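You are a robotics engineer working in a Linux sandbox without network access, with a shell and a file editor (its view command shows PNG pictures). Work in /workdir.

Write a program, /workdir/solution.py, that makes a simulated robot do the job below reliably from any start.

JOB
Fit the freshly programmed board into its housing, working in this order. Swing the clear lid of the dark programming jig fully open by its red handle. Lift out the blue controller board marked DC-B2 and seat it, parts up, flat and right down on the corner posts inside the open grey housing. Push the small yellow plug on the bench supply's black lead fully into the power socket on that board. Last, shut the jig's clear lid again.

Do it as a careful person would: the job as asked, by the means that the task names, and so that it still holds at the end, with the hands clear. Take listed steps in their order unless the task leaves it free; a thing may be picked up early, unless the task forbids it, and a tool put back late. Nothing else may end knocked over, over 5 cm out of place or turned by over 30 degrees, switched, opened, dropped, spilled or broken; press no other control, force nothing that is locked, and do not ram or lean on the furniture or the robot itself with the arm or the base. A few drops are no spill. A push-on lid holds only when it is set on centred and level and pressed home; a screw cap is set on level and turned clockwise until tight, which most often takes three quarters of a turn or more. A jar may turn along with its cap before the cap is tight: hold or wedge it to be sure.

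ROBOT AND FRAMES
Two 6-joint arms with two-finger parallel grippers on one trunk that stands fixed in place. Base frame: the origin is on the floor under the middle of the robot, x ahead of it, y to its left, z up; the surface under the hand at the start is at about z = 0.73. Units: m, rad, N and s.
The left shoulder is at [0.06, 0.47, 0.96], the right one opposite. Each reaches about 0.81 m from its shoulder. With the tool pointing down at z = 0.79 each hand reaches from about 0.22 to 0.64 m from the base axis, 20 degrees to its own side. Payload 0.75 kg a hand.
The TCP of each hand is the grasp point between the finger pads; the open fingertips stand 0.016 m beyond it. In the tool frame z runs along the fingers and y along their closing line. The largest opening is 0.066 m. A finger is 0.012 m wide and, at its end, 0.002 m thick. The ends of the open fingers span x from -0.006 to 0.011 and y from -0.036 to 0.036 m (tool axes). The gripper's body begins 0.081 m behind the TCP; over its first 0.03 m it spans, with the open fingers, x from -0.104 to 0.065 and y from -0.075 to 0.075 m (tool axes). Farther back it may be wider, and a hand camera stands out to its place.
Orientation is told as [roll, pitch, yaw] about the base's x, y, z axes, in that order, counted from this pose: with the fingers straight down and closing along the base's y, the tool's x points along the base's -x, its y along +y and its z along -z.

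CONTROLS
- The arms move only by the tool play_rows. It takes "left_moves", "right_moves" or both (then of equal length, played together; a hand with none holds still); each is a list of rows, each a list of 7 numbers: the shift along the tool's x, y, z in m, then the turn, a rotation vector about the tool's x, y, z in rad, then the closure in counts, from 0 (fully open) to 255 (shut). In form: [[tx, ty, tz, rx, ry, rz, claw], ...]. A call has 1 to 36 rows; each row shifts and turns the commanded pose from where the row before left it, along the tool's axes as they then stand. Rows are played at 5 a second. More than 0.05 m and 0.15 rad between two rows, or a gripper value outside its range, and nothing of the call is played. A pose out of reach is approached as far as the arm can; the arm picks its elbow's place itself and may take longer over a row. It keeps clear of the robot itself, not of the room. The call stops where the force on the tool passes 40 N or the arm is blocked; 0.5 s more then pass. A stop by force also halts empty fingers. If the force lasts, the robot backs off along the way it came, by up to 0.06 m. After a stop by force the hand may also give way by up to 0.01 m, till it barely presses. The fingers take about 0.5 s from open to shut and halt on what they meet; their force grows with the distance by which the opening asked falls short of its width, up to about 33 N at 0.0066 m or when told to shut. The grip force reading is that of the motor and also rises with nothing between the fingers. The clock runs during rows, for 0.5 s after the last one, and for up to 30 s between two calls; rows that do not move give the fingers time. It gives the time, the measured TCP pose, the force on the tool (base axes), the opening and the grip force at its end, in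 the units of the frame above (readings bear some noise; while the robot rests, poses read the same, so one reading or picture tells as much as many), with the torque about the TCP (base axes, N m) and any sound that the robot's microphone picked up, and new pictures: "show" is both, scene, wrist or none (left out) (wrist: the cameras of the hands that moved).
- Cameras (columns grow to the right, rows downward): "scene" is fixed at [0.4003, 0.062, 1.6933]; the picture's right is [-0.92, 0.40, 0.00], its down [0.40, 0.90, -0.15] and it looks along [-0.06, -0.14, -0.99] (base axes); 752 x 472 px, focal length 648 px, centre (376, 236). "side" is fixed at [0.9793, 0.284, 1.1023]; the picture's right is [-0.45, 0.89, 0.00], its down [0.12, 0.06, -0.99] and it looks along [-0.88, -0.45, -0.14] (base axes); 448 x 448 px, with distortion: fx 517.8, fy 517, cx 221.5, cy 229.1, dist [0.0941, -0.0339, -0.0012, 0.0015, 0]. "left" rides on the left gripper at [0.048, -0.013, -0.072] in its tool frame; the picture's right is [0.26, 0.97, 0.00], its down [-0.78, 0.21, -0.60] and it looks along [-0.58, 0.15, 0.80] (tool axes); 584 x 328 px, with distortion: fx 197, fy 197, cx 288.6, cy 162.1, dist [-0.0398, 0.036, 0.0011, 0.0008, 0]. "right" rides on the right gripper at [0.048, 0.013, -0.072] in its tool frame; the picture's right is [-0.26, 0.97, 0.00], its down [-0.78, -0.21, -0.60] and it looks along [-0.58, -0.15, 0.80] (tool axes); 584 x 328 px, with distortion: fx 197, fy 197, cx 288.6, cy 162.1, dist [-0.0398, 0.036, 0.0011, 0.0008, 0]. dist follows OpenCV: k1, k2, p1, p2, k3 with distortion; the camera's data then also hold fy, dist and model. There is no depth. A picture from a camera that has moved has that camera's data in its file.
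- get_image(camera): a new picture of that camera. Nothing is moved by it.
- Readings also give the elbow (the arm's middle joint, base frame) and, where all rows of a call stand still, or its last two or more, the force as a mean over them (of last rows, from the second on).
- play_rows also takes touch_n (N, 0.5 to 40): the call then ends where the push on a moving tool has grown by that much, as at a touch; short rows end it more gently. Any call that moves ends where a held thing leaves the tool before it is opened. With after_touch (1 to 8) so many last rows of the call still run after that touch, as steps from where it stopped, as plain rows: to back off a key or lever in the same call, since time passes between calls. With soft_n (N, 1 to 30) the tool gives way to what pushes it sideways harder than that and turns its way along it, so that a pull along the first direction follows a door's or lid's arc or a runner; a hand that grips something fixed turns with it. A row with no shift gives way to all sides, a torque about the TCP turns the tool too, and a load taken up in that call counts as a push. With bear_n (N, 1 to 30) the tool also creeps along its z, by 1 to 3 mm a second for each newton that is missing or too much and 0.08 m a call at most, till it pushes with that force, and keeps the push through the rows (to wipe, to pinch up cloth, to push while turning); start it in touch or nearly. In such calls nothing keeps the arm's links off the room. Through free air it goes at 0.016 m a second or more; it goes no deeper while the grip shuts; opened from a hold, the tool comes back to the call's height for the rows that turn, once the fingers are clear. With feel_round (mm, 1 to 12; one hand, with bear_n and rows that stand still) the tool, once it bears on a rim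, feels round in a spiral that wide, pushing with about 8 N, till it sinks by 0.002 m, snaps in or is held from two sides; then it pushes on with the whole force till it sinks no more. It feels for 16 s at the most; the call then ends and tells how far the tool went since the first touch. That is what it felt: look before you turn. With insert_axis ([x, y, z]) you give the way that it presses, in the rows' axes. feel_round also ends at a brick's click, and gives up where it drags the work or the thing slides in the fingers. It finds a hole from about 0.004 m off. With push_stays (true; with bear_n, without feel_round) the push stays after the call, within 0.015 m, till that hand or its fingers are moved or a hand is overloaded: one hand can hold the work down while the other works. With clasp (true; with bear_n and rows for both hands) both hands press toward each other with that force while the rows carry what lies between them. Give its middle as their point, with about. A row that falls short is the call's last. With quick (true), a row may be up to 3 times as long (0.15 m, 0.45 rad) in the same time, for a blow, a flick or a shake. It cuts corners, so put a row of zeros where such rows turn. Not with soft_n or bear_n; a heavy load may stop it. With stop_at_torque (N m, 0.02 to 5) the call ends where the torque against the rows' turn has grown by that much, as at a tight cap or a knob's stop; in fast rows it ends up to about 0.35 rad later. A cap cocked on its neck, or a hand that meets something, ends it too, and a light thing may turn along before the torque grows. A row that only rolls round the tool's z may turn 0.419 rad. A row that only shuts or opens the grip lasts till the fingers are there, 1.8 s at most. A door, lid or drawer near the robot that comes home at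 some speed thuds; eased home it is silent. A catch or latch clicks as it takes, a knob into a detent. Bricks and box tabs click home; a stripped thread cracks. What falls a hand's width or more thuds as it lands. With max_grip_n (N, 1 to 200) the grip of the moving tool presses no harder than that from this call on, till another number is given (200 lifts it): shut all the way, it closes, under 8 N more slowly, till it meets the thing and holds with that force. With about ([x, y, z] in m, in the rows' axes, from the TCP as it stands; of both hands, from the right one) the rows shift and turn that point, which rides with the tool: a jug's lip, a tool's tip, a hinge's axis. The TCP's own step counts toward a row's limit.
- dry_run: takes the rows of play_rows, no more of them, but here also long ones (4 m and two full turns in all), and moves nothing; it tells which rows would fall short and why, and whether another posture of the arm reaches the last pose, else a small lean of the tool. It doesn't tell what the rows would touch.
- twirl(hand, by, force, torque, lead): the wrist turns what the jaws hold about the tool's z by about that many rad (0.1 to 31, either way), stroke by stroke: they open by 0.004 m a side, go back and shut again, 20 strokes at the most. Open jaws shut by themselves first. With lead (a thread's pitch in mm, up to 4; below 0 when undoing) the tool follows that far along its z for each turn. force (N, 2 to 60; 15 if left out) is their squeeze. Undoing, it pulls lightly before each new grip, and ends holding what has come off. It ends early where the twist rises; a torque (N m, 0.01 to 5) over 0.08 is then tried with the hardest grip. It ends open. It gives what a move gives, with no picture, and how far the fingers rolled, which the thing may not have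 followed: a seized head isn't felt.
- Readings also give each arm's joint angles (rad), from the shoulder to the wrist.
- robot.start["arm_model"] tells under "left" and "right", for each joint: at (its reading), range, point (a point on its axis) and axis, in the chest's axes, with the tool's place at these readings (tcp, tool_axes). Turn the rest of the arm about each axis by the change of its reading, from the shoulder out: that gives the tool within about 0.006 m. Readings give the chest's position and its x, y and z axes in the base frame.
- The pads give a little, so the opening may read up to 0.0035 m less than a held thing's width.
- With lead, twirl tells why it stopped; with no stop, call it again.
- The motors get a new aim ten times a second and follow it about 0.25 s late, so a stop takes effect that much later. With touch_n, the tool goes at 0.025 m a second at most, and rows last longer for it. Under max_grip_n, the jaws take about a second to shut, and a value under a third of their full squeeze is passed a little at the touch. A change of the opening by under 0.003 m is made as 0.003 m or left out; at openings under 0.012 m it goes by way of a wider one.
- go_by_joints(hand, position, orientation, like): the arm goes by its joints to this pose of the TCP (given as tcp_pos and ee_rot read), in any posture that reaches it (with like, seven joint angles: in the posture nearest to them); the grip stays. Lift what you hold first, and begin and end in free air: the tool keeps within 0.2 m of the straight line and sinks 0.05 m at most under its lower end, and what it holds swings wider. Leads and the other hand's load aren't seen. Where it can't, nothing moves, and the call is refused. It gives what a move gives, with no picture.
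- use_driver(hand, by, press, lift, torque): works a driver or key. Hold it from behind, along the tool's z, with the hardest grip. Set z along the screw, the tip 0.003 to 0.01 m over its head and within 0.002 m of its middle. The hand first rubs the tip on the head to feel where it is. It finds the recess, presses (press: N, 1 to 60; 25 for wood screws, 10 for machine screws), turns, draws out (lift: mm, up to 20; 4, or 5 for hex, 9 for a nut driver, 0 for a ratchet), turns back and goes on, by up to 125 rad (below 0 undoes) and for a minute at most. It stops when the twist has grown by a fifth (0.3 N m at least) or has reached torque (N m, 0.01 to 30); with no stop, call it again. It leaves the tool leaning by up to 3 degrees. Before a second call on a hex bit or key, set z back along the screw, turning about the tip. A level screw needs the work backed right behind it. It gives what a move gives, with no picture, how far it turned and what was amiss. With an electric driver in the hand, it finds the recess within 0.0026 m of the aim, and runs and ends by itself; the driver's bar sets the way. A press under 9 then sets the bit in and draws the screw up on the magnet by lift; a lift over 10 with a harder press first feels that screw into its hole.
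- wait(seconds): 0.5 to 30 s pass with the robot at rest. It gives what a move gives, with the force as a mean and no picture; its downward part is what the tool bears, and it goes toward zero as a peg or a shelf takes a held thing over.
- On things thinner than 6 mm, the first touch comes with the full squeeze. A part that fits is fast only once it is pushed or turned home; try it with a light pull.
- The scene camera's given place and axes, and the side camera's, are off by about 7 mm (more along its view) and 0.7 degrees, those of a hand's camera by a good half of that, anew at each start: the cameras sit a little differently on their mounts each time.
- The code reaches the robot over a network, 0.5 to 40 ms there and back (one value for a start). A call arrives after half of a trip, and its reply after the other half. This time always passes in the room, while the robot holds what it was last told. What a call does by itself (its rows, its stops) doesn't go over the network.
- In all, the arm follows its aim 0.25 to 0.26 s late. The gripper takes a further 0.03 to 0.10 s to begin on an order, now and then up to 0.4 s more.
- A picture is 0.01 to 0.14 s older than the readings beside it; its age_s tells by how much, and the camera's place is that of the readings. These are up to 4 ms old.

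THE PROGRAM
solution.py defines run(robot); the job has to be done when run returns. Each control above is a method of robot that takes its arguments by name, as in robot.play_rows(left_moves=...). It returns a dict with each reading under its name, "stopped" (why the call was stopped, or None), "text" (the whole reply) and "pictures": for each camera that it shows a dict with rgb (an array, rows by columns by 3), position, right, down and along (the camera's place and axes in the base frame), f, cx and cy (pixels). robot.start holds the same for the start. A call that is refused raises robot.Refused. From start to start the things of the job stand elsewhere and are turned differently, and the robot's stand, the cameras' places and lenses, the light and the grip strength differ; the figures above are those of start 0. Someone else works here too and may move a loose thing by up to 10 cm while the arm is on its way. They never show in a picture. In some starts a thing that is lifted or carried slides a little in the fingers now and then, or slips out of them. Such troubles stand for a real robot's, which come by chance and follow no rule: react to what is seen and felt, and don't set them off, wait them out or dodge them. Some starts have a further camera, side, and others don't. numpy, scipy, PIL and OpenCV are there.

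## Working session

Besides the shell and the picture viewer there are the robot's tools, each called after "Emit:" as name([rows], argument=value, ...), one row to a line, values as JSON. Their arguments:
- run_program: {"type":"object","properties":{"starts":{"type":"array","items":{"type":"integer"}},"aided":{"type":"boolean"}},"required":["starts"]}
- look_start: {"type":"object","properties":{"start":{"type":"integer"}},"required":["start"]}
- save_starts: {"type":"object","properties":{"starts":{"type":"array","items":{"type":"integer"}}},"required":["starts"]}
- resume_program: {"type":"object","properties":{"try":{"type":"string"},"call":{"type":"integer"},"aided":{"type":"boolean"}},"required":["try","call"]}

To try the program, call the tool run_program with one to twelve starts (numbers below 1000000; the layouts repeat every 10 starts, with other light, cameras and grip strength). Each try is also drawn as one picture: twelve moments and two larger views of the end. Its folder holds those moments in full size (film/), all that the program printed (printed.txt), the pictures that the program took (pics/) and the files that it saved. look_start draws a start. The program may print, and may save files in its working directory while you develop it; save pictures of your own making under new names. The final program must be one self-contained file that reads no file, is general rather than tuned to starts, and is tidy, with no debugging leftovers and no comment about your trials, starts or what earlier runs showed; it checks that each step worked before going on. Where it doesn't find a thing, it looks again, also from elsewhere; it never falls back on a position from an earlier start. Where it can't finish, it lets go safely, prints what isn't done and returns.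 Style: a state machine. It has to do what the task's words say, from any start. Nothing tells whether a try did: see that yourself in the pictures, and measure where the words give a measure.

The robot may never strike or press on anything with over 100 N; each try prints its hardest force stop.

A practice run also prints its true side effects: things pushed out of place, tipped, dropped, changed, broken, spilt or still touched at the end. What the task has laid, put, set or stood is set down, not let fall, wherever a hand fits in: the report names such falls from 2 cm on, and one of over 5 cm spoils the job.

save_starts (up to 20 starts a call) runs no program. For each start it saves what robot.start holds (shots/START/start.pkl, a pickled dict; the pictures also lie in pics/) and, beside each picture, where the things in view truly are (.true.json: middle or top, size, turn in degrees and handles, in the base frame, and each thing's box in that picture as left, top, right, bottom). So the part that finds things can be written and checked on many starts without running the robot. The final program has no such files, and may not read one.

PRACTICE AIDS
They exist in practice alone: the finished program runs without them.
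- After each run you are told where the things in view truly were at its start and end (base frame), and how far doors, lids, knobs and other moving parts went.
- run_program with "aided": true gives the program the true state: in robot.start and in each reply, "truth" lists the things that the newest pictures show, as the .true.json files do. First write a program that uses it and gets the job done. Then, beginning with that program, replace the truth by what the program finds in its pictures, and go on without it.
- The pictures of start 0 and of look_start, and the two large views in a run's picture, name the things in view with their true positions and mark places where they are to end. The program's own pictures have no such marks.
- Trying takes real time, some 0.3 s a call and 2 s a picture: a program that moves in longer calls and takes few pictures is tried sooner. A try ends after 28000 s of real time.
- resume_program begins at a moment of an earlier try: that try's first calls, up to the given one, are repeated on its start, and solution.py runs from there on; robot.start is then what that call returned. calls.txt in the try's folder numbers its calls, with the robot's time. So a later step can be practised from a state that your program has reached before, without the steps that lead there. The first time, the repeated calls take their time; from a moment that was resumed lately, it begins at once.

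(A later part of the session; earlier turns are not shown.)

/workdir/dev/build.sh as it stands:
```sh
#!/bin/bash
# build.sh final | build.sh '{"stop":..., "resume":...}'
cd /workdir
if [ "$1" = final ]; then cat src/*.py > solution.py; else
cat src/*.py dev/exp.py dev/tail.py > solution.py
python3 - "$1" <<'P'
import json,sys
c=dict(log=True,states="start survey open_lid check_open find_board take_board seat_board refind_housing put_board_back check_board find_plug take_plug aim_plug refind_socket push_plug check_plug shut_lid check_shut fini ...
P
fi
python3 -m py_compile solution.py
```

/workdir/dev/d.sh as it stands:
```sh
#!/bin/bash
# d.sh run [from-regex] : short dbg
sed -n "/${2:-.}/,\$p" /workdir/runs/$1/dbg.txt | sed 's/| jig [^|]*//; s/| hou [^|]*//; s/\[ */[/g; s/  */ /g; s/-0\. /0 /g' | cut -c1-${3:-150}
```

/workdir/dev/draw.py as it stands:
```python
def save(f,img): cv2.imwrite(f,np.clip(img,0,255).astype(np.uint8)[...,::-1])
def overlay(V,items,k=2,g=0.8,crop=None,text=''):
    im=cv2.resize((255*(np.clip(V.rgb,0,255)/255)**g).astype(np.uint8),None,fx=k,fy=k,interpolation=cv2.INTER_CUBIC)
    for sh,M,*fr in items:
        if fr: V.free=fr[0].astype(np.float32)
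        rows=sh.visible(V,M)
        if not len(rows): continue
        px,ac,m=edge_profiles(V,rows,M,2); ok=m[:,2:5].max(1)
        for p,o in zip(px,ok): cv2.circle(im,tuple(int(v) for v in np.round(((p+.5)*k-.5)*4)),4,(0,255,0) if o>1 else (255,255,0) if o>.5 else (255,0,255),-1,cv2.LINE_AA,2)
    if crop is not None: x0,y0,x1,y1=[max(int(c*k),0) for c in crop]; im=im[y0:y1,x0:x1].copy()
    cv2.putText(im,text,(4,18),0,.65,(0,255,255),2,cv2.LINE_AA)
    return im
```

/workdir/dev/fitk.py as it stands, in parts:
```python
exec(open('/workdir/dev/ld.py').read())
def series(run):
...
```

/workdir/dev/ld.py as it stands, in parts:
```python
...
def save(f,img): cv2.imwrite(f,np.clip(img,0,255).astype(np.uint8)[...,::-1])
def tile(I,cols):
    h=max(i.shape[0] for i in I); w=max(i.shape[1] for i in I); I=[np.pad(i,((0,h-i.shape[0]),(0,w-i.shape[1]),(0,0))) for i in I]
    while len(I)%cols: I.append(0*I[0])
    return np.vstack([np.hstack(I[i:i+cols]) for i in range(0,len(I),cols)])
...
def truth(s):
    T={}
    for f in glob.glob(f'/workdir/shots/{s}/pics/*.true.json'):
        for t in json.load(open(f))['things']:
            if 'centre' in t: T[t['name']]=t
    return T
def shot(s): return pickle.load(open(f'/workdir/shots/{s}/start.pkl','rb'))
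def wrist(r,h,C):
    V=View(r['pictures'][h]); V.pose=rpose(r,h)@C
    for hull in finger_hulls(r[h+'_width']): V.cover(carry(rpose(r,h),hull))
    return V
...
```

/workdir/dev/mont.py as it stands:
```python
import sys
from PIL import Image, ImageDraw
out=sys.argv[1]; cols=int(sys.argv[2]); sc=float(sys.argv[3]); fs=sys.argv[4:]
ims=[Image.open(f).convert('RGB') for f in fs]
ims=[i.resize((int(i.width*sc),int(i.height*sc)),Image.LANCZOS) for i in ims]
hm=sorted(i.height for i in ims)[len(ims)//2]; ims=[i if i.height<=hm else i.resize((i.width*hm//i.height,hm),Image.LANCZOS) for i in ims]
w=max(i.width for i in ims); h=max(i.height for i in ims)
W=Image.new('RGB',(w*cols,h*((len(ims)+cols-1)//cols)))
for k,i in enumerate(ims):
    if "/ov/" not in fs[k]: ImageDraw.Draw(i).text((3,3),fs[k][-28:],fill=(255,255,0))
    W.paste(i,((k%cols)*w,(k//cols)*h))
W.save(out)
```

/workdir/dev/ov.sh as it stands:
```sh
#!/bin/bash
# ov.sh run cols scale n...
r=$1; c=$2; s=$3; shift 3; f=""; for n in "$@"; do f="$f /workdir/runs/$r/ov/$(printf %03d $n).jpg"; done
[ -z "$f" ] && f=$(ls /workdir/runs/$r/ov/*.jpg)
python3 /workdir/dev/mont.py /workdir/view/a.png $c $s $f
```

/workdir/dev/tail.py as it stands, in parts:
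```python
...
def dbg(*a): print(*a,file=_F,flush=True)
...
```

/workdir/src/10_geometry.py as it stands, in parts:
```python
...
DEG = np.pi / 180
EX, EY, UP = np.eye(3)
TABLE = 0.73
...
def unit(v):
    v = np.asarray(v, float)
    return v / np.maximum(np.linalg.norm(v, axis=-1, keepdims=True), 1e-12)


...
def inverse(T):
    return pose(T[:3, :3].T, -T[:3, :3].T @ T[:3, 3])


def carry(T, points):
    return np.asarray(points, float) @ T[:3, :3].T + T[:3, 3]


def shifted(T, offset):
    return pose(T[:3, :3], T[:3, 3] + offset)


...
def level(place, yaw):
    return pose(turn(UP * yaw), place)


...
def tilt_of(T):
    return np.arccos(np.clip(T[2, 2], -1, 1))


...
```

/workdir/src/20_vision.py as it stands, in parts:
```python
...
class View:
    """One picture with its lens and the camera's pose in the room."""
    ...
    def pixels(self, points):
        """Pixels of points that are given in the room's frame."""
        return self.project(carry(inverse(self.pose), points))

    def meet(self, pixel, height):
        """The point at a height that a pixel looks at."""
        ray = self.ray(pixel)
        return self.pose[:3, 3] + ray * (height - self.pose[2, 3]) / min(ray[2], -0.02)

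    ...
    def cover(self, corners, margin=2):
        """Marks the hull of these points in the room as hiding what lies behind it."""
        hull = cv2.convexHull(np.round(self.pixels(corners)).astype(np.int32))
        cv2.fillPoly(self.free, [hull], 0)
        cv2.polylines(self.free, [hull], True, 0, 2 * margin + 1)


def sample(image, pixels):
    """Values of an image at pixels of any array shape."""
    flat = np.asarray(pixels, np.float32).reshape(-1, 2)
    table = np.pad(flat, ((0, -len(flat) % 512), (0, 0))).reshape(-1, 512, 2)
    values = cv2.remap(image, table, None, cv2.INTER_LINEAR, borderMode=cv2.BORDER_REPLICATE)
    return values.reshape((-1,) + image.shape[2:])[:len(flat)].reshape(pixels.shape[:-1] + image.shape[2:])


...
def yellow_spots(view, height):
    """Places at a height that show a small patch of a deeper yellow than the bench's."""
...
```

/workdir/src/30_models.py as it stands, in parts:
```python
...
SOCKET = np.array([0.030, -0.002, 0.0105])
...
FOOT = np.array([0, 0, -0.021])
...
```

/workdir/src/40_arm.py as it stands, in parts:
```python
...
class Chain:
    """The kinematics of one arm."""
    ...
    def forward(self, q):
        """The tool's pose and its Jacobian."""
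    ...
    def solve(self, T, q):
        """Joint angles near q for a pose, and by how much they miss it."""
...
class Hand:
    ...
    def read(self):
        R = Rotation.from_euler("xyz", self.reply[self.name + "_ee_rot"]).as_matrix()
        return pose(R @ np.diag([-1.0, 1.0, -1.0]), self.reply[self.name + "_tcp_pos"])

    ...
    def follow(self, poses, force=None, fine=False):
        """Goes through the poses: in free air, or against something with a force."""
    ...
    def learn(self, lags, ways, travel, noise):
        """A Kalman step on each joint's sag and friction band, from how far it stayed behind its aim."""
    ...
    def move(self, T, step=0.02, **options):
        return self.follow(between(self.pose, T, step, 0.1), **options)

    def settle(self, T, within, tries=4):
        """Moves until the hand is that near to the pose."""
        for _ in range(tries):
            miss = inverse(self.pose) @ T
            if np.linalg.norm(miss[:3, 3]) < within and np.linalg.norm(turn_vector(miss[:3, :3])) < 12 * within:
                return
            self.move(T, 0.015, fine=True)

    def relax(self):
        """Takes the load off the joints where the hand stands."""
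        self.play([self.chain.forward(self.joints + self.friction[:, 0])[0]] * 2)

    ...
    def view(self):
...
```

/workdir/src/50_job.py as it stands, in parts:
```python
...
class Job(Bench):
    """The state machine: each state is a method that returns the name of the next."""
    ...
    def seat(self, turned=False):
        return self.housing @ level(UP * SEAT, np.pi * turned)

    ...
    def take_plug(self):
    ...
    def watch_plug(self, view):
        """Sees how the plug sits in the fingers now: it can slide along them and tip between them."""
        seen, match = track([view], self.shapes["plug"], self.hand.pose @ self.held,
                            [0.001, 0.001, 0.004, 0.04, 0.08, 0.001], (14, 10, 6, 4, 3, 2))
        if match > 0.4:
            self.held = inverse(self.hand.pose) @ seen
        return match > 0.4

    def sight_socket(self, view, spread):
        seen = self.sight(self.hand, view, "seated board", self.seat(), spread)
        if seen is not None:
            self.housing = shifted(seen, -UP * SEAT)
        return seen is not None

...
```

```bash
cd /workdir; sed -n '/^308\|^307/,/== refind_socket/p' runs/015_start0/dbg.txt | sed 's/| jig [^|]*//; s/| lid [^|]*//; s/\[ */[/g; s/  */ /g; s/-0\. /0 /g' | awk '/^ T /{if($0==p)next; p=$0} {print}' | cut -c1-130 | head -62
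```

```text
307 r at [401.4 -113.1 780.7] miss [0.3 -0.5 -3. ] 0.2 F[0 0 -1.] read [-1.7 -3.7 9.9] w12.0
 T brd 378,-120,747 y-134 t0 | hou 377,-121,746 y-135 t0 | plg 398,-103,772 y-104 t1
 agree r [379.8 -129.2 743. ] y44.2 t0.0 twist [1.7 1.6 -1.4] shift [0.3 -5.8 -0.8]
touch [-1.8 -1.5 0. ] [-0.3 -0.9 0.7] 0.3715248458336809
309 r at [400.4 -115.1 784.4] miss [-0.2 0.6 1.6] 0.3 w12.0
310 r at [401. -113.6 785.3] miss [1.1 0.9 0.7] 0.3 w12.0
311 r at [401.1 -113.1 785.3] miss [1. 0.4 0.7] 0.4 w12.0
312 r at [403.4 -111.9 787.3] miss [-1.3 -0.8 -1.3] 0.5 w12.0
313 r at [401.9 -112.7 786.4] miss [0.2 0 -0.4] 0.2 w12.0
314 r at [404.8 -107.8 785.3] miss [-2.7 -4.9 -8.3] 1.2 F[0 0 -1.] read [-0.8 2. 10.1] w12.0
 T brd 381,-113,750 y-136 t3 | hou 377,-119,746 y-136 t0 | plg 403,-96,776 y-104 t11
 agree r [379.8 -129.2 743. ] y44.2 t0.0 twist [0.8 3.1 -0.6] shift [-2.2 -12.4 -5. ]
touch [0.3 -1.4 0. ] [-0.2 -0.5 0.4] 1.462255772265489
== push_plug 315 lid 94
316 r at [402.5 -114.1 781.2] miss [-0.2 -0.3 -1.1] 0.7 F[0.3 0.3 -4. ] read [2.3 0.3 11.4] w12.0
317 r at [402.3 -114.3 780.9] miss [0. -0.1 -0.8] 1.1 F[0.3 0.3 -6. ] read [-2.1 -0.5 12.9] w12.0
318 r at [402.2 -114.3 780.8] miss [0.1 -0.1 -0.7] 1.5 F[0.5 0.4 -8. ] read [-2. -2.4 18.3] w12.0
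319 r at [402.1 -114.4 780.8] miss [0.2 0. -0.7] 2.1 F[0.6 0.5 -10. ] read [-6. -1.5 19.2] w12.0
320 r at [402.1 -114.4 780.7] miss [0.2 0. -0.6] 2.3 F[0.9 0.6 -12. ] read [-6.5 -2.1 21.2] w12.0
321 r at [402.2 -114.4 780.6] miss [0.1 0. -0.5] 2.9 F[1.1 0.8 -14. ] read [-3.9 -0.7 26.5] w12.0
322 r at [402.6 -114.9 780.2] miss [-0.3 0.5 -0.1] 2.8 F[1.3 0.9 -16. ] read [-2.7 0.6 29.2] w12.0
323 r at [402.5 -115. 780. ] miss [-0.2 0.6 0.1] 3.2 F[1.3 1.3 -18. ] read [-7.9 -3.3 31.1] w12.0
324 r at [402.1 -115.3 779.4] miss [0.2 0.9 0.7] 3.7 F[1.3 1.7 -20. ] read [-5.2 -3.2 33.7] w12.0
325 r at [402. -115.9 778.1] miss [0.3 1.5 2. ] 3.9 F[1.6 2.3 -22. ] read [-1. -0.4 35.6] w12.2
326 r at [401.3 -116.7 777. ] miss [1. 2.3 3.1] 4.6 F[1.9 3.2 -24. ] read [-7.7 -7. 36.6] w12.2
327 r at [400.8 -116.2 775.5] miss [1.5 1.8 4.6] 4.8 F[2.5 4.5 -26. ] read [-5.7 -6.4 38.5] w12.2
329 r at [401.1 -115.6 795.9] miss [0.1 0. 0.5] 0.2 w12.0
== aim_plug 329 lid 94
 T brd 381,-115,750 y-136 t3 | hou 377,-119,746 y-136 t0 | plg 402,-98,796 y-99 t11
 choice [np.float64(16.428516129742377)] 0.00 0.1s
331 r at [402.5 -113.9 805.2] miss [-2.1 3.5 11. ] 36.3 w12.0
332 r at [401.3 -114.7 804.2] miss [-0.9 4.3 12. ] 37.2 w12.0
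333 r at [399.8 -112.7 804.8] miss [0.6 2.3 11.4] 38.6 w12.0
334 r at [398.5 -109.8 805.4] miss [1.9 -0.6 10.8] 38.8 w12.0
 T brd 381,-115,750 y-136 t3 | hou 377,-119,746 y-136 t0 | plg 400,-92,804 y-124 t13
 agree r [379.8 -129.2 743. ] y44.2 t0.0 twist [-1.5 3.2 -0.3] shift [-0.7 -8.8 -6. ]
336 r at [400.7 -106.3 784.3] miss [-0.4 -3.8 6.1] 39.1 w12.0
337 r at [374. -98.1 773.6] miss [26.3 -12. 16.8] 42.9 w12.0
338 r at [370.3 -93.9 778.4] miss [30. -16.2 12. ] 42.2 w12.0
339 r at [366.3 -92.4 779.2] miss [34. -17.7 11.2] 41.3 w12.0
 T brd 383,-108,750 y-136 t3 | hou 378,-111,746 y-136 t0 | plg 366,-75,778 y-123 t8
 agree r [379.8 -129.2 743. ] y44.2 t0.0 twist [-0.9 3.4 0.5] shift [-3.8 -14.5 -3.4]
341 r at [359.9 -91.7 778.8] miss [40.4 -18.7 6.2] 40.6 w12.2
342 r at [358.5 -95.1 773.9] miss [41.8 -15.3 11.1] 40.3 w12.2
343 r at [354.8 -93. 771.9] miss [45.5 -17.4 13.1] 40.4 w12.2
344 r at [340.7 -83.1 771.1] miss [59.6 -27.3 13.9] 42.8 w12.0
 T brd 344,-94,750 y-118 t3 | hou 337,-103,746 y-118 t0 | plg 343,-62,766 y-122 t3
 agree r [341.3 -113.8 743. ] y61.5 t0.0 twist [-0.4 3.1 0.5] shift [-3.8 -14.5 -4.6]
346 r at [286.6 -98.1 766.5] miss [68.5 8.8 18.5] 43.6 w12.0
347 r at [250. -144. 763.5] miss [105.1 54.7 21.5] 86.1 w12.0
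 ! 348 play_rows stopped in row 11 (right hand): the force on the tool passed its limit at 40 N (the readings are from after the s
348 r at [285.8 -213.7 763.7] miss [69.3 124.4 21.3] 153.6 w12.0
350 r at [296.1 -35.5 754.8] miss [59. -53.8 30.2] 43.2 w12.0
352 r at [290.4 -32.6 754.9] miss [64.7 -56.7 21.1] 45.3 F[0 0 -1.] read [-2.6 -10.6 10.8] w12.2
 T brd 270,-32,755 y161 t26 | hou 266,-39,746 y161 t0 | plg 295,-8,756 y-120 t11
touch [-83.6 34.6 0. ] [-16.3 -24.6 21.5] 0.0
354 r at [278.6 -34.2 755.4] miss [11.8 1.6 4.5] 11.0 w12.2
355 r at [366.6 -56.6 755.5] miss [17.6 -28.5 4.3] 39.8 w12.2
356 r at [360.2 -53.1 752.4] miss [24. -32. 7.4] 38.4 w12.0
357 r at [360.3 -53.2 752.5] miss [23.9 -31.9 7.3] 38.9 w12.0
358 r at [354.9 -52.6 751.7] miss [29.3 -32.5 8.1] 39.9 w12.0
 ! 359 play_rows stopped in row 24 (right hand): the force on the tool passed its limit at 45 N (the readings are from after the s
```

```bash
cd /workdir; dev/ov.sh 015_start0 2 0.667 315 330 335 345
```

```text
(no output)
```

View /workdir/view/a.png

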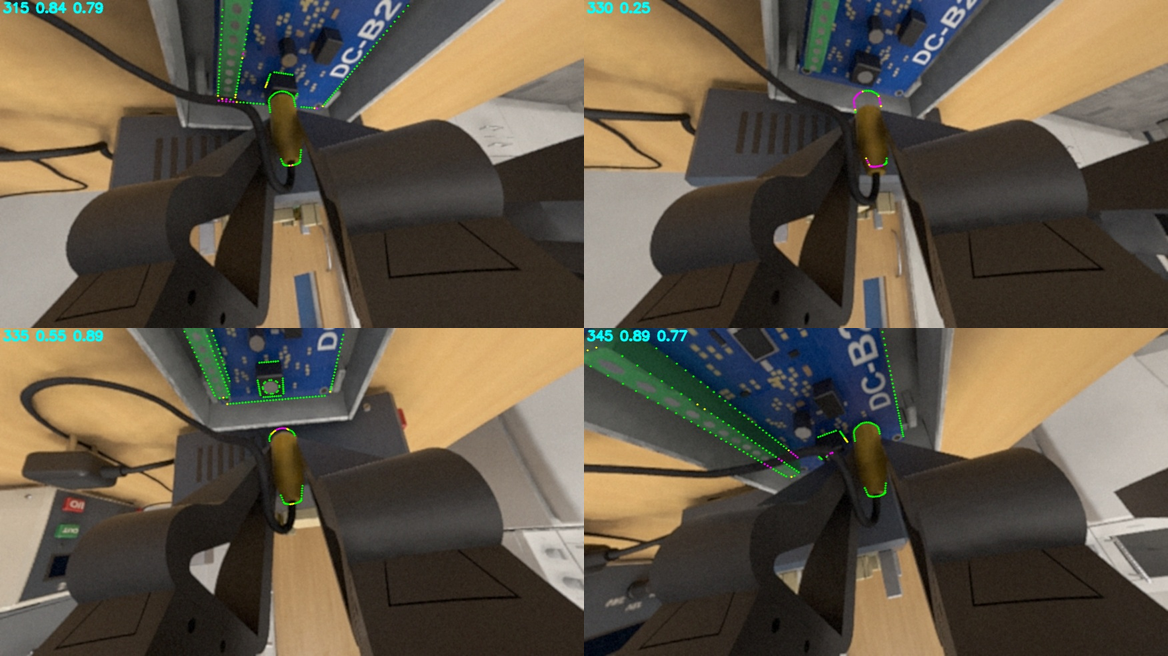

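```bash
cd /workdir; python3 - <<'P'
import sys; sys.argv=['x']
exec(open('/workdir/dev/fitk.py').read())
np.set_printoptions(precision=1)
L=pickle.load(open('runs/015_start0/log.pkl','rb'))
print(Chain(L['start'],'right').limits)
for n,h,q,d,t,W in series('015_start0'):
    if h=='right' and (310<=n<=316 or 327<=n<=338): print(n,(q*1e3).round(0),d*1e3,W[:3])
for n,k,kw,r in L['log']:
    if n in(314,331): print(n,len(kw['right_moves']),[l for l in r['text'].split('\n') if not l.startswith(('left','right_','chest'))]); print((np.array(kw['right_moves'])[:,:6]*1e3).round(1))
P
```

```text
[[-3.1  3.1]
 [-1.8  1.2]
 [ 0.   3.1]
 [-3.1  3.1]
 [-1.8  2.2]
 [-3.1  3.1]]
310 [  676.   563.  1897.  1156.   390. -1732.] [  0.7  18.2  -9.4 -16.1  -1.6  10.7] [-6.  -4.9  5.5]
311 [  677.   564.  1896.  1159.   388. -1728.] [-0.  17.6 -9.5 -9.2 -2.9 -1.5] [-7.5 -6.9  5.5]
312 [  674.   563.  1894.  1184.   388. -1761.] [ -0.1 -15.9  -7.7 -30.4  -3.3  25.6] [ 1.6  2.8 -7.9]
313 [  678.   562.  1897.  1164.   382. -1736.] [ -1.1 -13.9  -4.4 -20.5   2.   10. ] [ 4.5  3.9 -7.2]
314 [  682.   574.  1888.  1227.   372. -1794.] [ -7.8  34.8   3.1 -32.6   5.3   9.4] [-1.3  0.8  9.2]
316 [  682.   574.  1889.  1238.   371. -1818.] [ -1.2  35.3  -0.2 -41.6  -3.   27.7] [ 2.   0.4 10.9]
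327 [  693.   580.  1888.  1165.   347. -1807.] [  1.7 108.4  20.7 -32.8   8.2  16.9] [-5.4 -6.3 38.7]
328 [  693.   579.  1888.  1175.   347. -1816.] [ -0.8   2.1  -6.3 -29.9  -0.1  20. ] [ 2.8  1.8 -2.1]
329 [  694.   529.  1889.  1054.   367. -1688.] [ -1.8 -16.8  -3.7 -19.    2.6  10.9] [ 8.7  7.7 -9.1]
331 [ 812.  478. 1967.  359.   49. -497.] [  173.7    45.5  -114.6 -1436.4   429.4  2080.5] [ 7.9  7.4 -9.3]
332 [ 811.  478. 1967.  340.   59. -496.] [  185.3    57.   -125.8 -1428.8   431.3  2090.8] [ 0.9  2.6 -9.5]
333 [ 813.  477. 1965.  473.   63. -650.] [  198.5    71.9  -138.8 -1576.1   440.9  2259.3] [ 0.2  4.2 -8.2]
334 [ 819.  478. 1970.  648.   46. -823.] [ 201.5   80.3 -152.2 1381.3 -559.2 -698.8] [ 4.8  5.6 -7.3]
336 [  804.   532.  1969.  1850.    66. -2016.] [ 210.2   79.1 -133.4   59.8 -517.3  646. ] [ 4.1  4.5 -5. ]
337 [  817.   544.  1981.  1536.   157. -1703.] [ 208.4   78.8 -157.6  362.4 -507.8  344.9] [ 5.1  6.1 -9.4]
338 [  831.   532.  1988.  1596.   150. -1736.] [ 207.7   95.3 -177.4  315.2 -514.5  390.9] [ 7.9  7.  -8.4]
314 8 ['clock: 595.3', "right joints allow a turn about the tool's z of: [4.887, -1.222]", 'stops so far: 12, the hardest at 40 N']
[[ 13.8   4.1  10.2 -15.4  27.5   9.2]
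 [  2.7   0.6   2.6  -2.7   2.7   1.4]
 [  1.1   0.1   1.5  -0.8  -0.3  -0.1]
 [  1.1   0.1   1.5  -0.8  -0.3  -0.1]
 [  1.1   0.1   1.5  -0.8  -0.3  -0.1]
 [  1.1   0.1   1.5  -0.8  -0.3  -0.1]
 [  0.    0.    0.    0.    0.   -0. ]
 [  0.    0.    0.   -0.    0.    0. ]]
331 22 ['clock: 619.6', "right hand out of reach, approached as far as the arm can: row 7 (row 7: the arm can't take that pose from this posture; short by 0.002 m and 0.07 rad)", "right joints allow a turn about the tool's z of: [3.665, -3.142]", 'stops so far: 12, the hardest at 40 N']
[[  1.    0.6   1.5  -0.2   2.6   1.5]
 [ -2.7  -0.3  -2.2  51.3  -1.4  78.1]
 [ -1.6   0.   -1.2  49.7   1.   78.4]
 [ -1.5   0.1  -1.2  49.7   1.8  74.7]
 [ -1.6   0.1  -1.2  49.6   1.   78.5]
 [ -1.6   0.2  -1.2  49.4   0.9  78.5]
 [ -1.4   0.2  -1.2  50.    2.2  78.6]
 [ -4.3   0.1  -1.3  49.9  -4.6  79.1]
 [ 13.1   0.9   9.3  52.9  34.8  73.4]
 [ -1.5   0.2  -1.2  50.2   1.   78.2]
 [ -1.2   0.3  -1.3  50.1   2.3  81.8]
 [ -1.4   0.3  -1.3  50.3   1.2  78.3]
 [ -1.3   0.3  -1.3  50.2   1.2  78.3]
 [  0.   -0.   -0.    0.    0.   30. ]
 [ -0.    0.    0.   -0.   -0.  -60. ]
 [  0.   -0.   -0.    0.    0.   60. ]
 [ -0.    0.    0.   -0.   -0.  -60. ]
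 [  0.   -0.   -0.    0.    0.   44. ]
 [ -0.    0.    0.   -0.   -0.  -28. ]
 [  0.   -0.   -0.    0.    0.   28. ]
 [ -0.    0.    0.   -0.   -0.  -14. ]
 [  0.    0.    0.    0.    0.    0. ]]
```

```bash
cd /workdir
dev/ov.sh 015_start0 2 0.667 228 231 233 235
```

```text
(no output)
```

View /workdir/view/a.png

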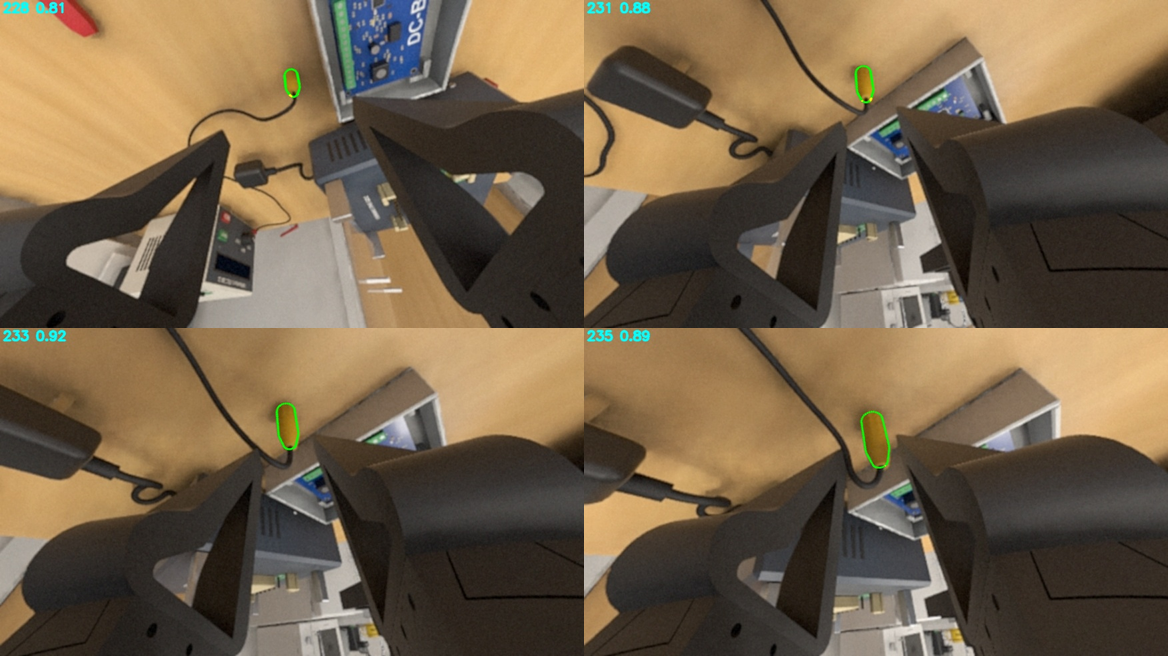

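```bash
cd /workdir; cat > dev/exp.py <<'P'

def _true(self, r=None):
    T = _S['truth']; b, p, h = T['controller board'], T['supply lead plug'], T['controller housing']
    B = level(np.array(b['centre']), (b['yaw'] + 180) * DEG)
    o = (carry(inverse(B), p['centre']) - [0.030, -0.002, 0]) * 1e3
    return f"true off {o[:2]} z{p['centre'][2]*1e3:.0f} t{p['tilt']} brd {np.array(b['centre'])*1e3} t{b['tilt']} hou {np.array(h['centre'][:2])*1e3}"

def _look(self, tag):
    hand = self.hand; view = hand.view(); self.watch_plug(view)
    view.cover(carry(hand.pose @ self.held, self.shapes["plug"].skin))
    self.sight_socket(view, self.FINE if tag != 'far' else self.ROUGH)
    plug, socket = hand.pose @ self.held, carry(self.seat(), SOCKET)
    foot = view.meet(view.pixels(carry(plug, FOOT)), socket[2])
    R = self.seat()[:3, :3]
    dbg('@', tag, 'vis', R.T @ (carry(plug, FOOT) - socket) * 1e3, 'ray', (R.T @ (foot - socket) * 1e3)[:2], f't{tilt_of(plug)/DEG:.0f}', _true(self), hand.heard)

def _pick(self):
    self.plug_views = []
    e = self.easiest
    self.easiest = lambda c, t: (-40.0, 10)
    self.take_plug()
    self.easiest = e
    hand = self.hand
    self.watch_plug(hand.view())
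    def over(height, off=(0, 0)):
        return level(carry(self.seat(), SOCKET + [*off, 0]) - FOOT + UP * height, 0 * DEG) @ inverse(self.held)
    for height, tag in ((0.035, 'far'), (0.014, 'mid'), (0.006, 'near')):
        hand.settle(over(height, (0.005, 0)), 0.001 + 0.08 * height); _look(self, tag)
    return 'exp2'

def _exp2(self):
    hand = self.hand
    def over(height, off=(0, 0)):
        return level(carry(self.seat(), SOCKET + [*off, 0]) - FOOT + UP * height, 0 * DEG) @ inverse(self.held)
    for off in json.load(open('/workdir/dev/cfg.json'))['offs']:
        off = np.array(off) * 1e-3
        hand.settle(over(0.004, off), 0.0007); _look(self, f'above {off*1e3}')
        hand.move(over(-0.003, off), 0.0015, force=-0.5 * UP); _look(self, 'touch')
        touch = hand.pose
        for force in (5, 10, 14, 17):
            hand.follow([touch] * 2, -force * UP + 0.1 * force * unit((hand.place - hand.chain.shoulder) * [1, 1, 0]))
            if force in (5, 17) or hand.heard: _look(self, f'F{force}')
            if hand.heard: return
        hand.relax(); hand.move(shifted(hand.pose, UP * 0.005), 0.003)
Job.exp, Job.exp2 = _pick, _exp2
P
sed -i 's/check_shut finish give_up"/check_shut finish give_up exp exp2"/' dev/build.sh
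dev/build.sh '{"resume":"/workdir/runs/015_start0/st_226_take_plug.pkl","state":"exp","offs":[[5,0],[4,0],[3,0],[2,0],[1,0],[0,0]]}'
```

```text
(no output)
```

Emit:
resume_program(try="015_start0", call=226, aided=true)

```text
start 0: the program ran to its end; ended at 518 s after 56 calls; force stops 12, the hardest at 40 N; side effects: psu jack is still touched; picture: runs/017_start0/film.png
truly, at the start (base frame, m): programming jig lid middle [0.487, 0.036, 0.843], turned to -0.0 degrees (shut 0.0, open 95.0); controller board middle [0.484, 0.039, 0.823], turned -135.0 degrees; controller housing top [0.375, -0.12, 0.741], turned -135.0 degrees; supply lead plug middle [0.441, -0.17, 0.748], turned -67.0 degrees; programming jig power button middle [0.367, 0.039, 0.758], slid to -0.0 (shut 0.0, open 0.002); firmware dial middle [0.395, 0.078, 0.76], turned to 0.0 degrees (shut 0.0, open 90.0); controller housing middle [0.375, -0.12, 0.746], turned -135.0 degrees; jig test key middle [0.45, 0.121, 0.75], slid to -0.0 (shut 0.0, open 0.002); programming jig middle [0.491, 0.032, 0.788], turned -135.0 degrees; jig program key middle [0.477, 0.148, 0.75], slid to -0.0 (shut 0.0, open 0.002); housing cover middle [0.12, -0.262, 0.734], turned -135.0 degrees; memory chip middle [0.365, -0.314, 0.734], turned -138.0 degrees; memory chip middle [0.333, -0.346, 0.734], turned -135.0 degrees; memory chip middle [0.301, -0.378, 0.734], turned -132.0 degrees; programming jig cord middle [0.537, -0.094, 0.746]; programming jig plug middle [0.558, -0.163, 0.751], turned -135.0 degrees
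truly, at the end (base frame, m): programming jig lid middle [0.559, -0.028, 0.918], turned to 95.0 degrees (shut 0.0, open 95.0); controller board middle [0.384, -0.117, 0.75], turned -132.0 degrees; controller housing top [0.38, -0.117, 0.741], turned -135.0 degrees; supply lead plug middle [0.404, -0.094, 0.774], turned -34.0 degrees; controller housing middle [0.38, -0.117, 0.746], turned -135.0 degrees; programming jig power button middle [0.372, 0.003, 0.758], slid to -0.0 (shut 0.0, open 0.002); firmware dial middle [0.393, 0.047, 0.76], turned to 0.0 degrees (shut 0.0, open 90.0); programming jig middle [0.496, 0.017, 0.788], turned -126.0 degrees; jig spring pins middle [0.487, 0.023, 0.814], slid to -0.0 (shut 0.0, open 0.001); programming jig cord middle [0.557, -0.099, 0.746]; programming jig plug middle [0.574, -0.17, 0.751], turned -142.0 degrees; supply lead middle [0.595, -0.117, 0.745]; jig test key middle [0.44, 0.098, 0.75], slid to -0.0 (shut 0.0, open 0.002); memory chip middle [0.365, -0.314, 0.734], turned -138.0 degrees; jig program key middle [0.462, 0.129, 0.75], slid to -0.0 (shut 0.0, open 0.002); memory chip middle [0.333, -0.346, 0.734], turned -135.0 degrees
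truly, parts that move: programming jig lid turns from 0 (shut) to 95 (open) degrees: -0 at the start, -0 to 95 on the way, 95 at the end; programming jig power button slides from 0 (shut) to 2 (open) mm: -0 at the start, -0 to -0 on the way, -0 at the end; firmware dial turns from 0 (shut) to 90 (open) degrees: 0 at the start, 0 to 0 on the way, 0 at the end; jig test key slides from 0 (shut) to 2 (open) mm: -0 at the start, -0 to -0 on the way, -0 at the end; jig program key slides from 0 (shut) to 2 (open) mm: -0 at the start, -0 to -0 on the way, -0 at the end; chip erase key slides from 0 (shut) to 2 (open) mm: -0 at the start, -0 to -0 on the way, -0 at the end; chip write key slides from 0 (shut) to 2 (open) mm: -0 at the start, -0 to -0 on the way, -0 at the end; chip socket lever turns from 0 (shut) to 85 (open) degrees: 85 at the start, 85 to 85 on the way, 85 at the end
exp@226 take_plug@226 exp2@246
```

```bash
cd /workdir; dev/d.sh 017_start0 . 170 | grep '^@\|!\|F\[' 
```

```text
@ far vis [-7.3 -9. 32.9] ray [4.7 -26.4] t1 true off [-6.7 -8.6] z805 t1 brd [376. -121. 747.] t0 hou [375. -120.] 
@ mid vis [2.9 0.9 14.2] ray [7.8 -6.6] t0 true off [3.9 0.6] z785 t2 brd [376. -121. 747.] t0 hou [375. -120.] 
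@ near vis [4.5 1.3 6.2] ray [6.6 -2.1] t0 true off [5.4 0.6] z777 t2 brd [376. -121. 747.] t0 hou [375. -120.] 
@ above [5. 0.] vis [5.4 -0.2 4.1] ray [6.8 -2.4] t0 true off [6.1 -0.1] z775 t2 brd [376. -121. 747.] t0 hou [375. -120.] 
250 r at [406.6 -106.3 781.7] miss [-0.2 0.4 -3.4] 0.1 F[0 0 -0.5] read [-9.3 -12.1 10.6] w12.3
@ touch vis [4.3 0.1 0.4] ray [4.4 -0.1] t1 true off [4.6 -0.1] z772 t2 brd [377. -121. 747.] t0 hou [375. -120.] 
252 r at [406.3 -106.3 781.8] miss [-0.1 -0.3 0.1] 0.2 F[0.3 0.4 -5. ] read [-3.7 -3.9 13.7] w12.3
@ F5 vis [4.4 0.4 0.2] ray [4.5 0.3] t2 true off [5.4 0.6] z771 t2 brd [377. -121. 747.] t0 hou [375. -120.] 
254 r at [406.3 -106.5 781.5] miss [-0.1 0 0.4] 0.6 F[0.7 0.7 -10. ] read [-1.8 -4.6 20. ] w12.3
255 r at [406.3 -106.4 781. ] miss [-0.1 -0.1 0.9] 1.1 F[1. 1. -14.] read [-3.9 -6.7 26.5] w12.2
256 r at [405.7 -106.1 780.4] miss [0.5 -0.4 1.5] 1.9 F[1.2 1.2 -17. ] read [1.2 -1.6 30.4] w12.2
@ F17 vis [4.3 0.8 0 ] ray [4.2 0.8] t3 true off [4.6 -0.1] z771 t0 brd [376. -120. 747.] t0 hou [375. -120.] 
@ above [4. 0.] vis [4.4 0. 4.3] ray [5.9 -2.5] t1 true off [4.7 0.5] z776 t3 brd [376. -119. 747.] t0 hou [375. -120.] 
265 r at [405.5 -106.5 780.6] miss [0.1 0 -3.3] 0.2 F[0 0 -0.5] read [-8.1 -9.7 10.3] w12.2
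@ touch vis [3.4 0.8 0.3] ray [3.5 0.6] t1 true off [3.2 -0.1] z772 t2 brd [377. -119. 747.] t0 hou [375. -120.] 
267 r at [404.8 -106.9 780.5] miss [0. 0. 0.1] 0.2 F[0.3 0.4 -5. ] read [0. -1.4 13.2] w12.2
@ F5 vis [3.4 1. 0.2] ray [3.4 0.8] t2 true off [3.2 -0.1] z772 t2 brd [377. -119. 747.] t0 hou [375. -120.] 
269 r at [405.3 -106.8 780.2] miss [-0.5 -0.1 0.4] 0.9 F[0.7 0.7 -10. ] read [1.4 0.6 22.4] w12.2
270 r at [405.3 -106.6 779.7] miss [-0.5 -0.3 0.9] 1.4 F[1. 1. -14.] read [3.2 0.2 26.6] w12.2
271 r at [404.8 -106.6 779.2] miss [0. -0.3 1.4] 1.8 F[1.2 1.2 -17. ] read [2.2 -1. 31.1] w12.2
@ F17 vis [3.4 1.1 0.1] ray [3.4 1. ] t2 true off [3.2 1.3] z771 t1 brd [377. -119. 747.] t0 hou [375. -120.] 
 ! 274 play_rows None [('heard', 'snap')]
@ above [3. 0.] vis [0.2 0.9 -1.5] ray [-0.3 1.8] t2 true off [-0.3 1.5] z776 t4 brd [381. -118. 752.] t4 hou [380. -118.] snap
279 r at [405. -106.6 776.1] miss [-0.2 -0.5 0.6] 0.0 F[0 0 -0.5] read [6.2 7.3 9. ] w12.0
@ touch vis [-0.2 0.9 -1.4] ray [-0.7 1.7] t0 true off [-0.2 3.3] z774 t6 brd [385. -117. 750.] t6 hou [380. -117.] snap
281 r at [401.9 -108.8 778.3] miss [0.1 -0.1 0.1] 0.3 F[0.3 0.4 -5. ] read [-5.4 -5.6 12.8] w12.0
@ F5 vis [-0.5 0.8 -1.1] ray [-0.8 1.4] t2 true off [0.5 2.5] z774 t6 brd [384. -117. 750.] t6 hou [380. -117.] snap
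```

```bash
cd /workdir; python3 - <<'P'
s=open('dev/exp.py').read()
i=s.index("        touch = hand.pose"); j=s.index("Job.exp, Job.exp2")
s=s[:i]+'''        touch = hand.pose
        for force in json.load(open('/workdir/dev/cfg.json'))['forces']:
            hand.follow([touch] * 2, -force * UP + 0.1 * force * unit((hand.place - hand.chain.shoulder) * [1, 1, 0]))
            _look(self, f'F{force}')
            if hand.heard: return
        hand.relax(); hand.move(shifted(hand.pose, UP * 0.005), 0.003)
'''+s[j:]
open('dev/exp.py','w').write(s)
P
dev/build.sh '{"resume":"/workdir/runs/017_start0/st_246_exp2.pkl","offs":[[2,0],[-2,0],[0,2],[0,-2],[0,0],[-1,-1]],"forces":[1,2]}'
```

```text
(no output)
```

Emit:
resume_program(try="017_start0", call=246, aided=true)

```text
start 0: the program ran to its end; ended at 566 s after 72 calls; force stops 0; side effects: psu jack is still touched; picture: runs/018_start0/film.png
truly, at the start (base frame, m): programming jig lid middle [0.487, 0.036, 0.843], turned to -0.0 degrees (shut 0.0, open 95.0); controller board middle [0.484, 0.039, 0.823], turned -135.0 degrees; controller housing top [0.375, -0.12, 0.741], turned -135.0 degrees; supply lead plug middle [0.441, -0.17, 0.748], turned -67.0 degrees; programming jig power button middle [0.367, 0.039, 0.758], slid to -0.0 (shut 0.0, open 0.002); firmware dial middle [0.395, 0.078, 0.76], turned to 0.0 degrees (shut 0.0, open 90.0); controller housing middle [0.375, -0.12, 0.746], turned -135.0 degrees; jig test key middle [0.45, 0.121, 0.75], slid to -0.0 (shut 0.0, open 0.002); programming jig middle [0.491, 0.032, 0.788], turned -135.0 degrees; jig program key middle [0.477, 0.148, 0.75], slid to -0.0 (shut 0.0, open 0.002); housing cover middle [0.12,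 -0.262, 0.734], turned -135.0 degrees; memory chip middle [0.365, -0.314, 0.734], turned -138.0 degrees; memory chip middle [0.333, -0.346, 0.734], turned -135.0 degrees; memory chip middle [0.301, -0.378, 0.734], turned -132.0 degrees; programming jig cord middle [0.537, -0.094, 0.746]; programming jig plug middle [0.558, -0.163, 0.751], turned -135.0 degrees
truly, at the end (base frame, m): programming jig lid middle [0.559, -0.028, 0.918], turned to 95.0 degrees (shut 0.0, open 95.0); controller board middle [0.372, -0.123, 0.747], turned -135.0 degrees; controller housing top [0.374, -0.123, 0.741], turned -135.0 degrees; supply lead plug middle [0.396, -0.101, 0.777], turned -30.0 degrees; controller housing middle [0.374, -0.123, 0.746], turned -135.0 degrees; programming jig power button middle [0.372, 0.003, 0.758], slid to -0.0 (shut 0.0, open 0.002); firmware dial middle [0.393, 0.047, 0.76], turned to 0.0 degrees (shut 0.0, open 90.0); programming jig middle [0.496, 0.017, 0.788], turned -126.0 degrees; jig spring pins middle [0.487, 0.023, 0.814], slid to -0.0 (shut 0.0, open 0.001); programming jig cord middle [0.557, -0.099, 0.746]; programming jig plug middle [0.574, -0.17, 0.751], turned -142.0 degrees; supply lead middle [0.594, -0.118, 0.746]; jig test key middle [0.44, 0.098, 0.75], slid to -0.0 (shut 0.0, open 0.002); memory chip middle [0.365, -0.314, 0.734], turned -138.0 degrees; jig program key middle [0.462, 0.129, 0.75], slid to -0.0 (shut 0.0, open 0.002); memory chip middle [0.333, -0.346, 0.734], turned -135.0 degrees
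truly, parts that move: programming jig lid turns from 0 (shut) to 95 (open) degrees: -0 at the start, -0 to 95 on the way, 95 at the end; programming jig power button slides from 0 (shut) to 2 (open) mm: -0 at the start, -0 to -0 on the way, -0 at the end; firmware dial turns from 0 (shut) to 90 (open) degrees: 0 at the start, 0 to 0 on the way, 0 at the end; jig test key slides from 0 (shut) to 2 (open) mm: -0 at the start, -0 to -0 on the way, -0 at the end; jig program key slides from 0 (shut) to 2 (open) mm: -0 at the start, -0 to -0 on the way, -0 at the end; chip erase key slides from 0 (shut) to 2 (open) mm: -0 at the start, -0 to -0 on the way, -0 at the end; chip write key slides from 0 (shut) to 2 (open) mm: -0 at the start, -0 to -0 on the way, -0 at the end; charger start key slides from 0 (shut) to 2 (open) mm: -0 at the start, -0 to -0 on the way, -0 at the end
exp2@246
```

```bash
cd /workdir; dev/d.sh 018_start0 . 170 | grep '^@\|!' 
```

```text
@ above [2. 0.] vis [3.4 -0.9 4.5] ray [4.9 -3.4] t1 true off [3.9 -0.8] z776 t2 brd [376. -122. 747.] t0 hou [375. -120.] 
@ touch vis [4.2 0.3 0.2] ray [4.3 0.2] t2 true off [4.6 -0.1] z772 t2 brd [376. -122. 747.] t0 hou [375. -120.] 
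@ F1 vis [4.2 0.5 0.1] ray [4.3 0.4] t3 true off [4.6 -0.1] z772 t2 brd [376. -122. 747.] t0 hou [375. -120.] 
@ F2 vis [4. 0.7 0.2] ray [4.1 0.6] t3 true off [4.6 -0.1] z772 t2 brd [376. -121. 747.] t0 hou [375. -120.] 
@ above [-2. 0.] vis [1.1 -0.4 4.3] ray [2.8 -3.1] t3 true off [0.5 0.9] z776 t3 brd [375. -123. 747.] t0 hou [376. -123.] 
@ touch vis [-0.1 0.9 0.7] ray [0.1 0.5] t3 true off [1.2 -0.3] z772 t2 brd [373. -123. 747.] t0 hou [376. -123.] 
@ F1 vis [-0.1 1. 0.6] ray [0.1 0.7] t3 true off [0.4 0.4] z773 t2 brd [374. -123. 747.] t0 hou [376. -123.] 
@ F2 vis [-0.3 1. 0.7] ray [0 0.6] t3 true off [1.2 -0.3] z772 t2 brd [374. -123. 747.] t0 hou [376. -123.] 
@ above [0. 2.] vis [-0.1 2.1 3.3] ray [1.2 0.1] t0 true off [0.4 1.8] z775 t2 brd [374. -122. 747.] t0 hou [376. -123.] 
@ touch vis [-0.2 0.8 0.8] ray [0.1 0.3] t0 true off [0.4 0.4] z773 t3 brd [374. -121. 747.] t0 hou [375. -122.] 
@ F1 vis [-0.4 0.8 1. ] ray [0. 0.2] t0 true off [0.4 0.4] z773 t3 brd [374. -121. 747.] t0 hou [375. -122.] 
@ F2 vis [-0.6 0.8 1. ] ray [-0.2 0.2] t1 true off [0.4 0.4] z773 t3 brd [374. -121. 747.] t0 hou [375. -122.] 
@ above [0. -2.] vis [1.3 -3.2 4.9] ray [3.3 -6.3] t2 true off [1.8 -2.9] z776 t3 brd [374. -121. 747.] t0 hou [375. -122.] 
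@ touch vis [-0.2 1.1 1. ] ray [0.2 0.6] t2 true off [0.5 -0.5] z773 t1 brd [375. -121. 747.] t0 hou [375. -122.] 
@ F1 vis [-0.3 1. 0.9] ray [0 0.5] t2 true off [1.2 0.3] z773 t1 brd [375. -121. 747.] t0 hou [375. -122.] 
@ F2 vis [-0.3 1.2 1. ] ray [0. 0.7] t2 true off [1.2 0.3] z772 t1 brd [375. -121. 747.] t0 hou [375. -122.] 
@ above [0. 0.] vis [0.2 -1.6 4.6] ray [2.1 -4.5] t2 true off [-0.3 -0.3] z776 t3 brd [377. -121. 747.] t0 hou [375. -122.] 
@ touch vis [-0.4 1. 1.1] ray [0.1 0.7] t0 true off [1.1 0.6] z773 t1 brd [376. -121. 747.] t0 hou [375. -122.] 
@ F1 vis [-0.3 1.1 1. ] ray [0.3 1.3] t0 true off [1.1 0.6] z773 t1 brd [376. -121. 747.] t0 hou [375. -122.] 
@ F2 vis [-0.5 0.7 0.5] ray [0.5 2.6] t0 true off [0.4 -0.1] z773 t1 brd [376. -121. 747.] t0 hou [375. -122.] 
@ above [-1. -1.] vis [3.1 -2.8 -0.2] ray [6.2 4. ] t0 true off [1.8 -0.1] z775 t4 brd [374. -122. 747.] t0 hou [375. -122.] 
@ touch vis [4.7 3.9 -5. ] ray [8.6 16.9] t0 true off [0.4 -0.1] z773 t3 brd [373. -122. 747.] t0 hou [375. -122.] 
@ F1 vis [4.8 3.9 -5.1] ray [8.6 17.1] t0 true off [0.4 -0.1] z773 t3 brd [373. -122. 747.] t0 hou [375. -122.] 
@ F2 vis [5.3 4.1 -5.3] ray [9.1 17.2] t0 true off [1.1 0.6] z773 t3 brd [373. -122. 747.] t0 hou [375. -122.] 
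```

```bash
cd /workdir
cat > dev/fitk2.py <<'P'
import sys; runs=sys.argv[1:]; sys.argv=['x']
exec(open('/workdir/dev/fitk.py').read())
np.set_printoptions(precision=2)
for run in runs:
  L=pickle.load(open(f'/workdir/runs/{run}/log.pkl','rb')); fine={n for n,k,kw,r in L['log'] if k=='play_rows' and any(len(v)>8 and abs(abs(v[-3][5])-.028)<.002 or len(v)>8 and abs(abs(v[-4][5])-.028)<.002 for v in kw.values())}
  for h in('left','right'):
    C=Chain(L['start'],h); A=[];b=[]
    for n,hh,q,d,t,W in series(run):
        if hh!=h or abs(d).max()>.15 or n>328: continue
        G=-np.linalg.inv(C.forward(q)[1].T)[:3]; w=1 if n in fine else .4
        A.append(w*np.c_[G*d,G]); b.append(w*W[:3])
    if len(A)<15: continue
    A=np.vstack(A); b=np.concatenate(b); w=np.ones(len(b)); P=np.diag([1e-3,1e-3,1e-3,.05,.02,.05]+[.3]*6); x0=np.r_[50,130,230,10,37,10,np.zeros(6)]
    for _ in range(10):
        x=np.linalg.solve(A.T*w@A+P@P*100,A.T@(w*b)+100*P@P@x0); e=b-A@x; w=1/(1+(e/2)**2)
    print(run,h,len(b)//3,'K',x[:6].round(0),'off',x[6:],'res',np.percentile(abs(e),[50,90]))
P
python3 dev/fitk2.py 015_start0 014_start* 012_start* 2>&1 | tail; ls runs
```

```text
015_start0 left 28 K [ -6. 134. -30.  10.  37.  10.] off [-0.33  1.81 -1.17  0.18 -0.67 -0.4 ] res [ 2.63 10.09]
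015_start0 right 226 K [113. 132. 208.  -2.  22.   3.] off [ 0.3  -0.16  0.96 -0.54  0.92 -0.56] res [1.26 4.4 ]
Traceback (most recent call last):
  File "/workdir/dev/fitk2.py", line 5, in <module>
    L=pickle.load(open(f'/workdir/runs/{run}/log.pkl','rb')); fine={n for n,k,kw,r in L['log'] if k=='play_rows' and any(len(v)>8 and abs(abs(v[-3][5])-.028)<.002 or len(v)>8 and abs(abs(v[-4][5])-.028)<.002 for v in kw.values())}
                  ~~~~^^^^^^^^^^^^^^^^^^^^^^^^^^^^^^^^^^^^^
FileNotFoundError: [Errno 2] No such file or directory: '/workdir/runs/014_start*/log.pkl'
002_start0
003_start0
004_start0
005_start0
005_start1
006_start3
007_start0
008_start0
009_start0
010_start0
011_start0
012_start11
012_start23
013_start0
014_start0
015_start0
016_start0
017_start0
018_start0
```

```bash
cd /workdir
python3 - <<'P'
exec(open('/workdir/dev/ld.py').read())
I=[]
for s in range(10):
    r=shot(s); t=truth(s); p=t.get('supply lead plug')
    V=View(r['pictures']['scene'])
    c=np.array(p['centre']); sp=min(yellow_spots(V,TABLE+.02),key=lambda x:np.linalg.norm(x-c))
    M=level(sp,0); X,Y=np.meshgrid(np.arange(-.13,.13,.001),np.arange(.13,-.13,-.001))
    im=sample(V.rgb,V.pixels(carry(M,np.stack([X,Y,0*X],-1)))).clip(0,255).astype(np.uint8).copy()
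    a=p['yaw']*DEG; cv2.circle(im,(int(130+40*np.cos(a)),int(130-40*np.sin(a))),3,(255,0,0),-1)
    cv2.putText(im,f"{s} y{p['yaw']:.0f} t{p['tilt']}",(3,14),0,.5,(0,255,255),1); I.append(im)
save('view/a.png',tile(I,5))
P
```

```text
(no output)
```

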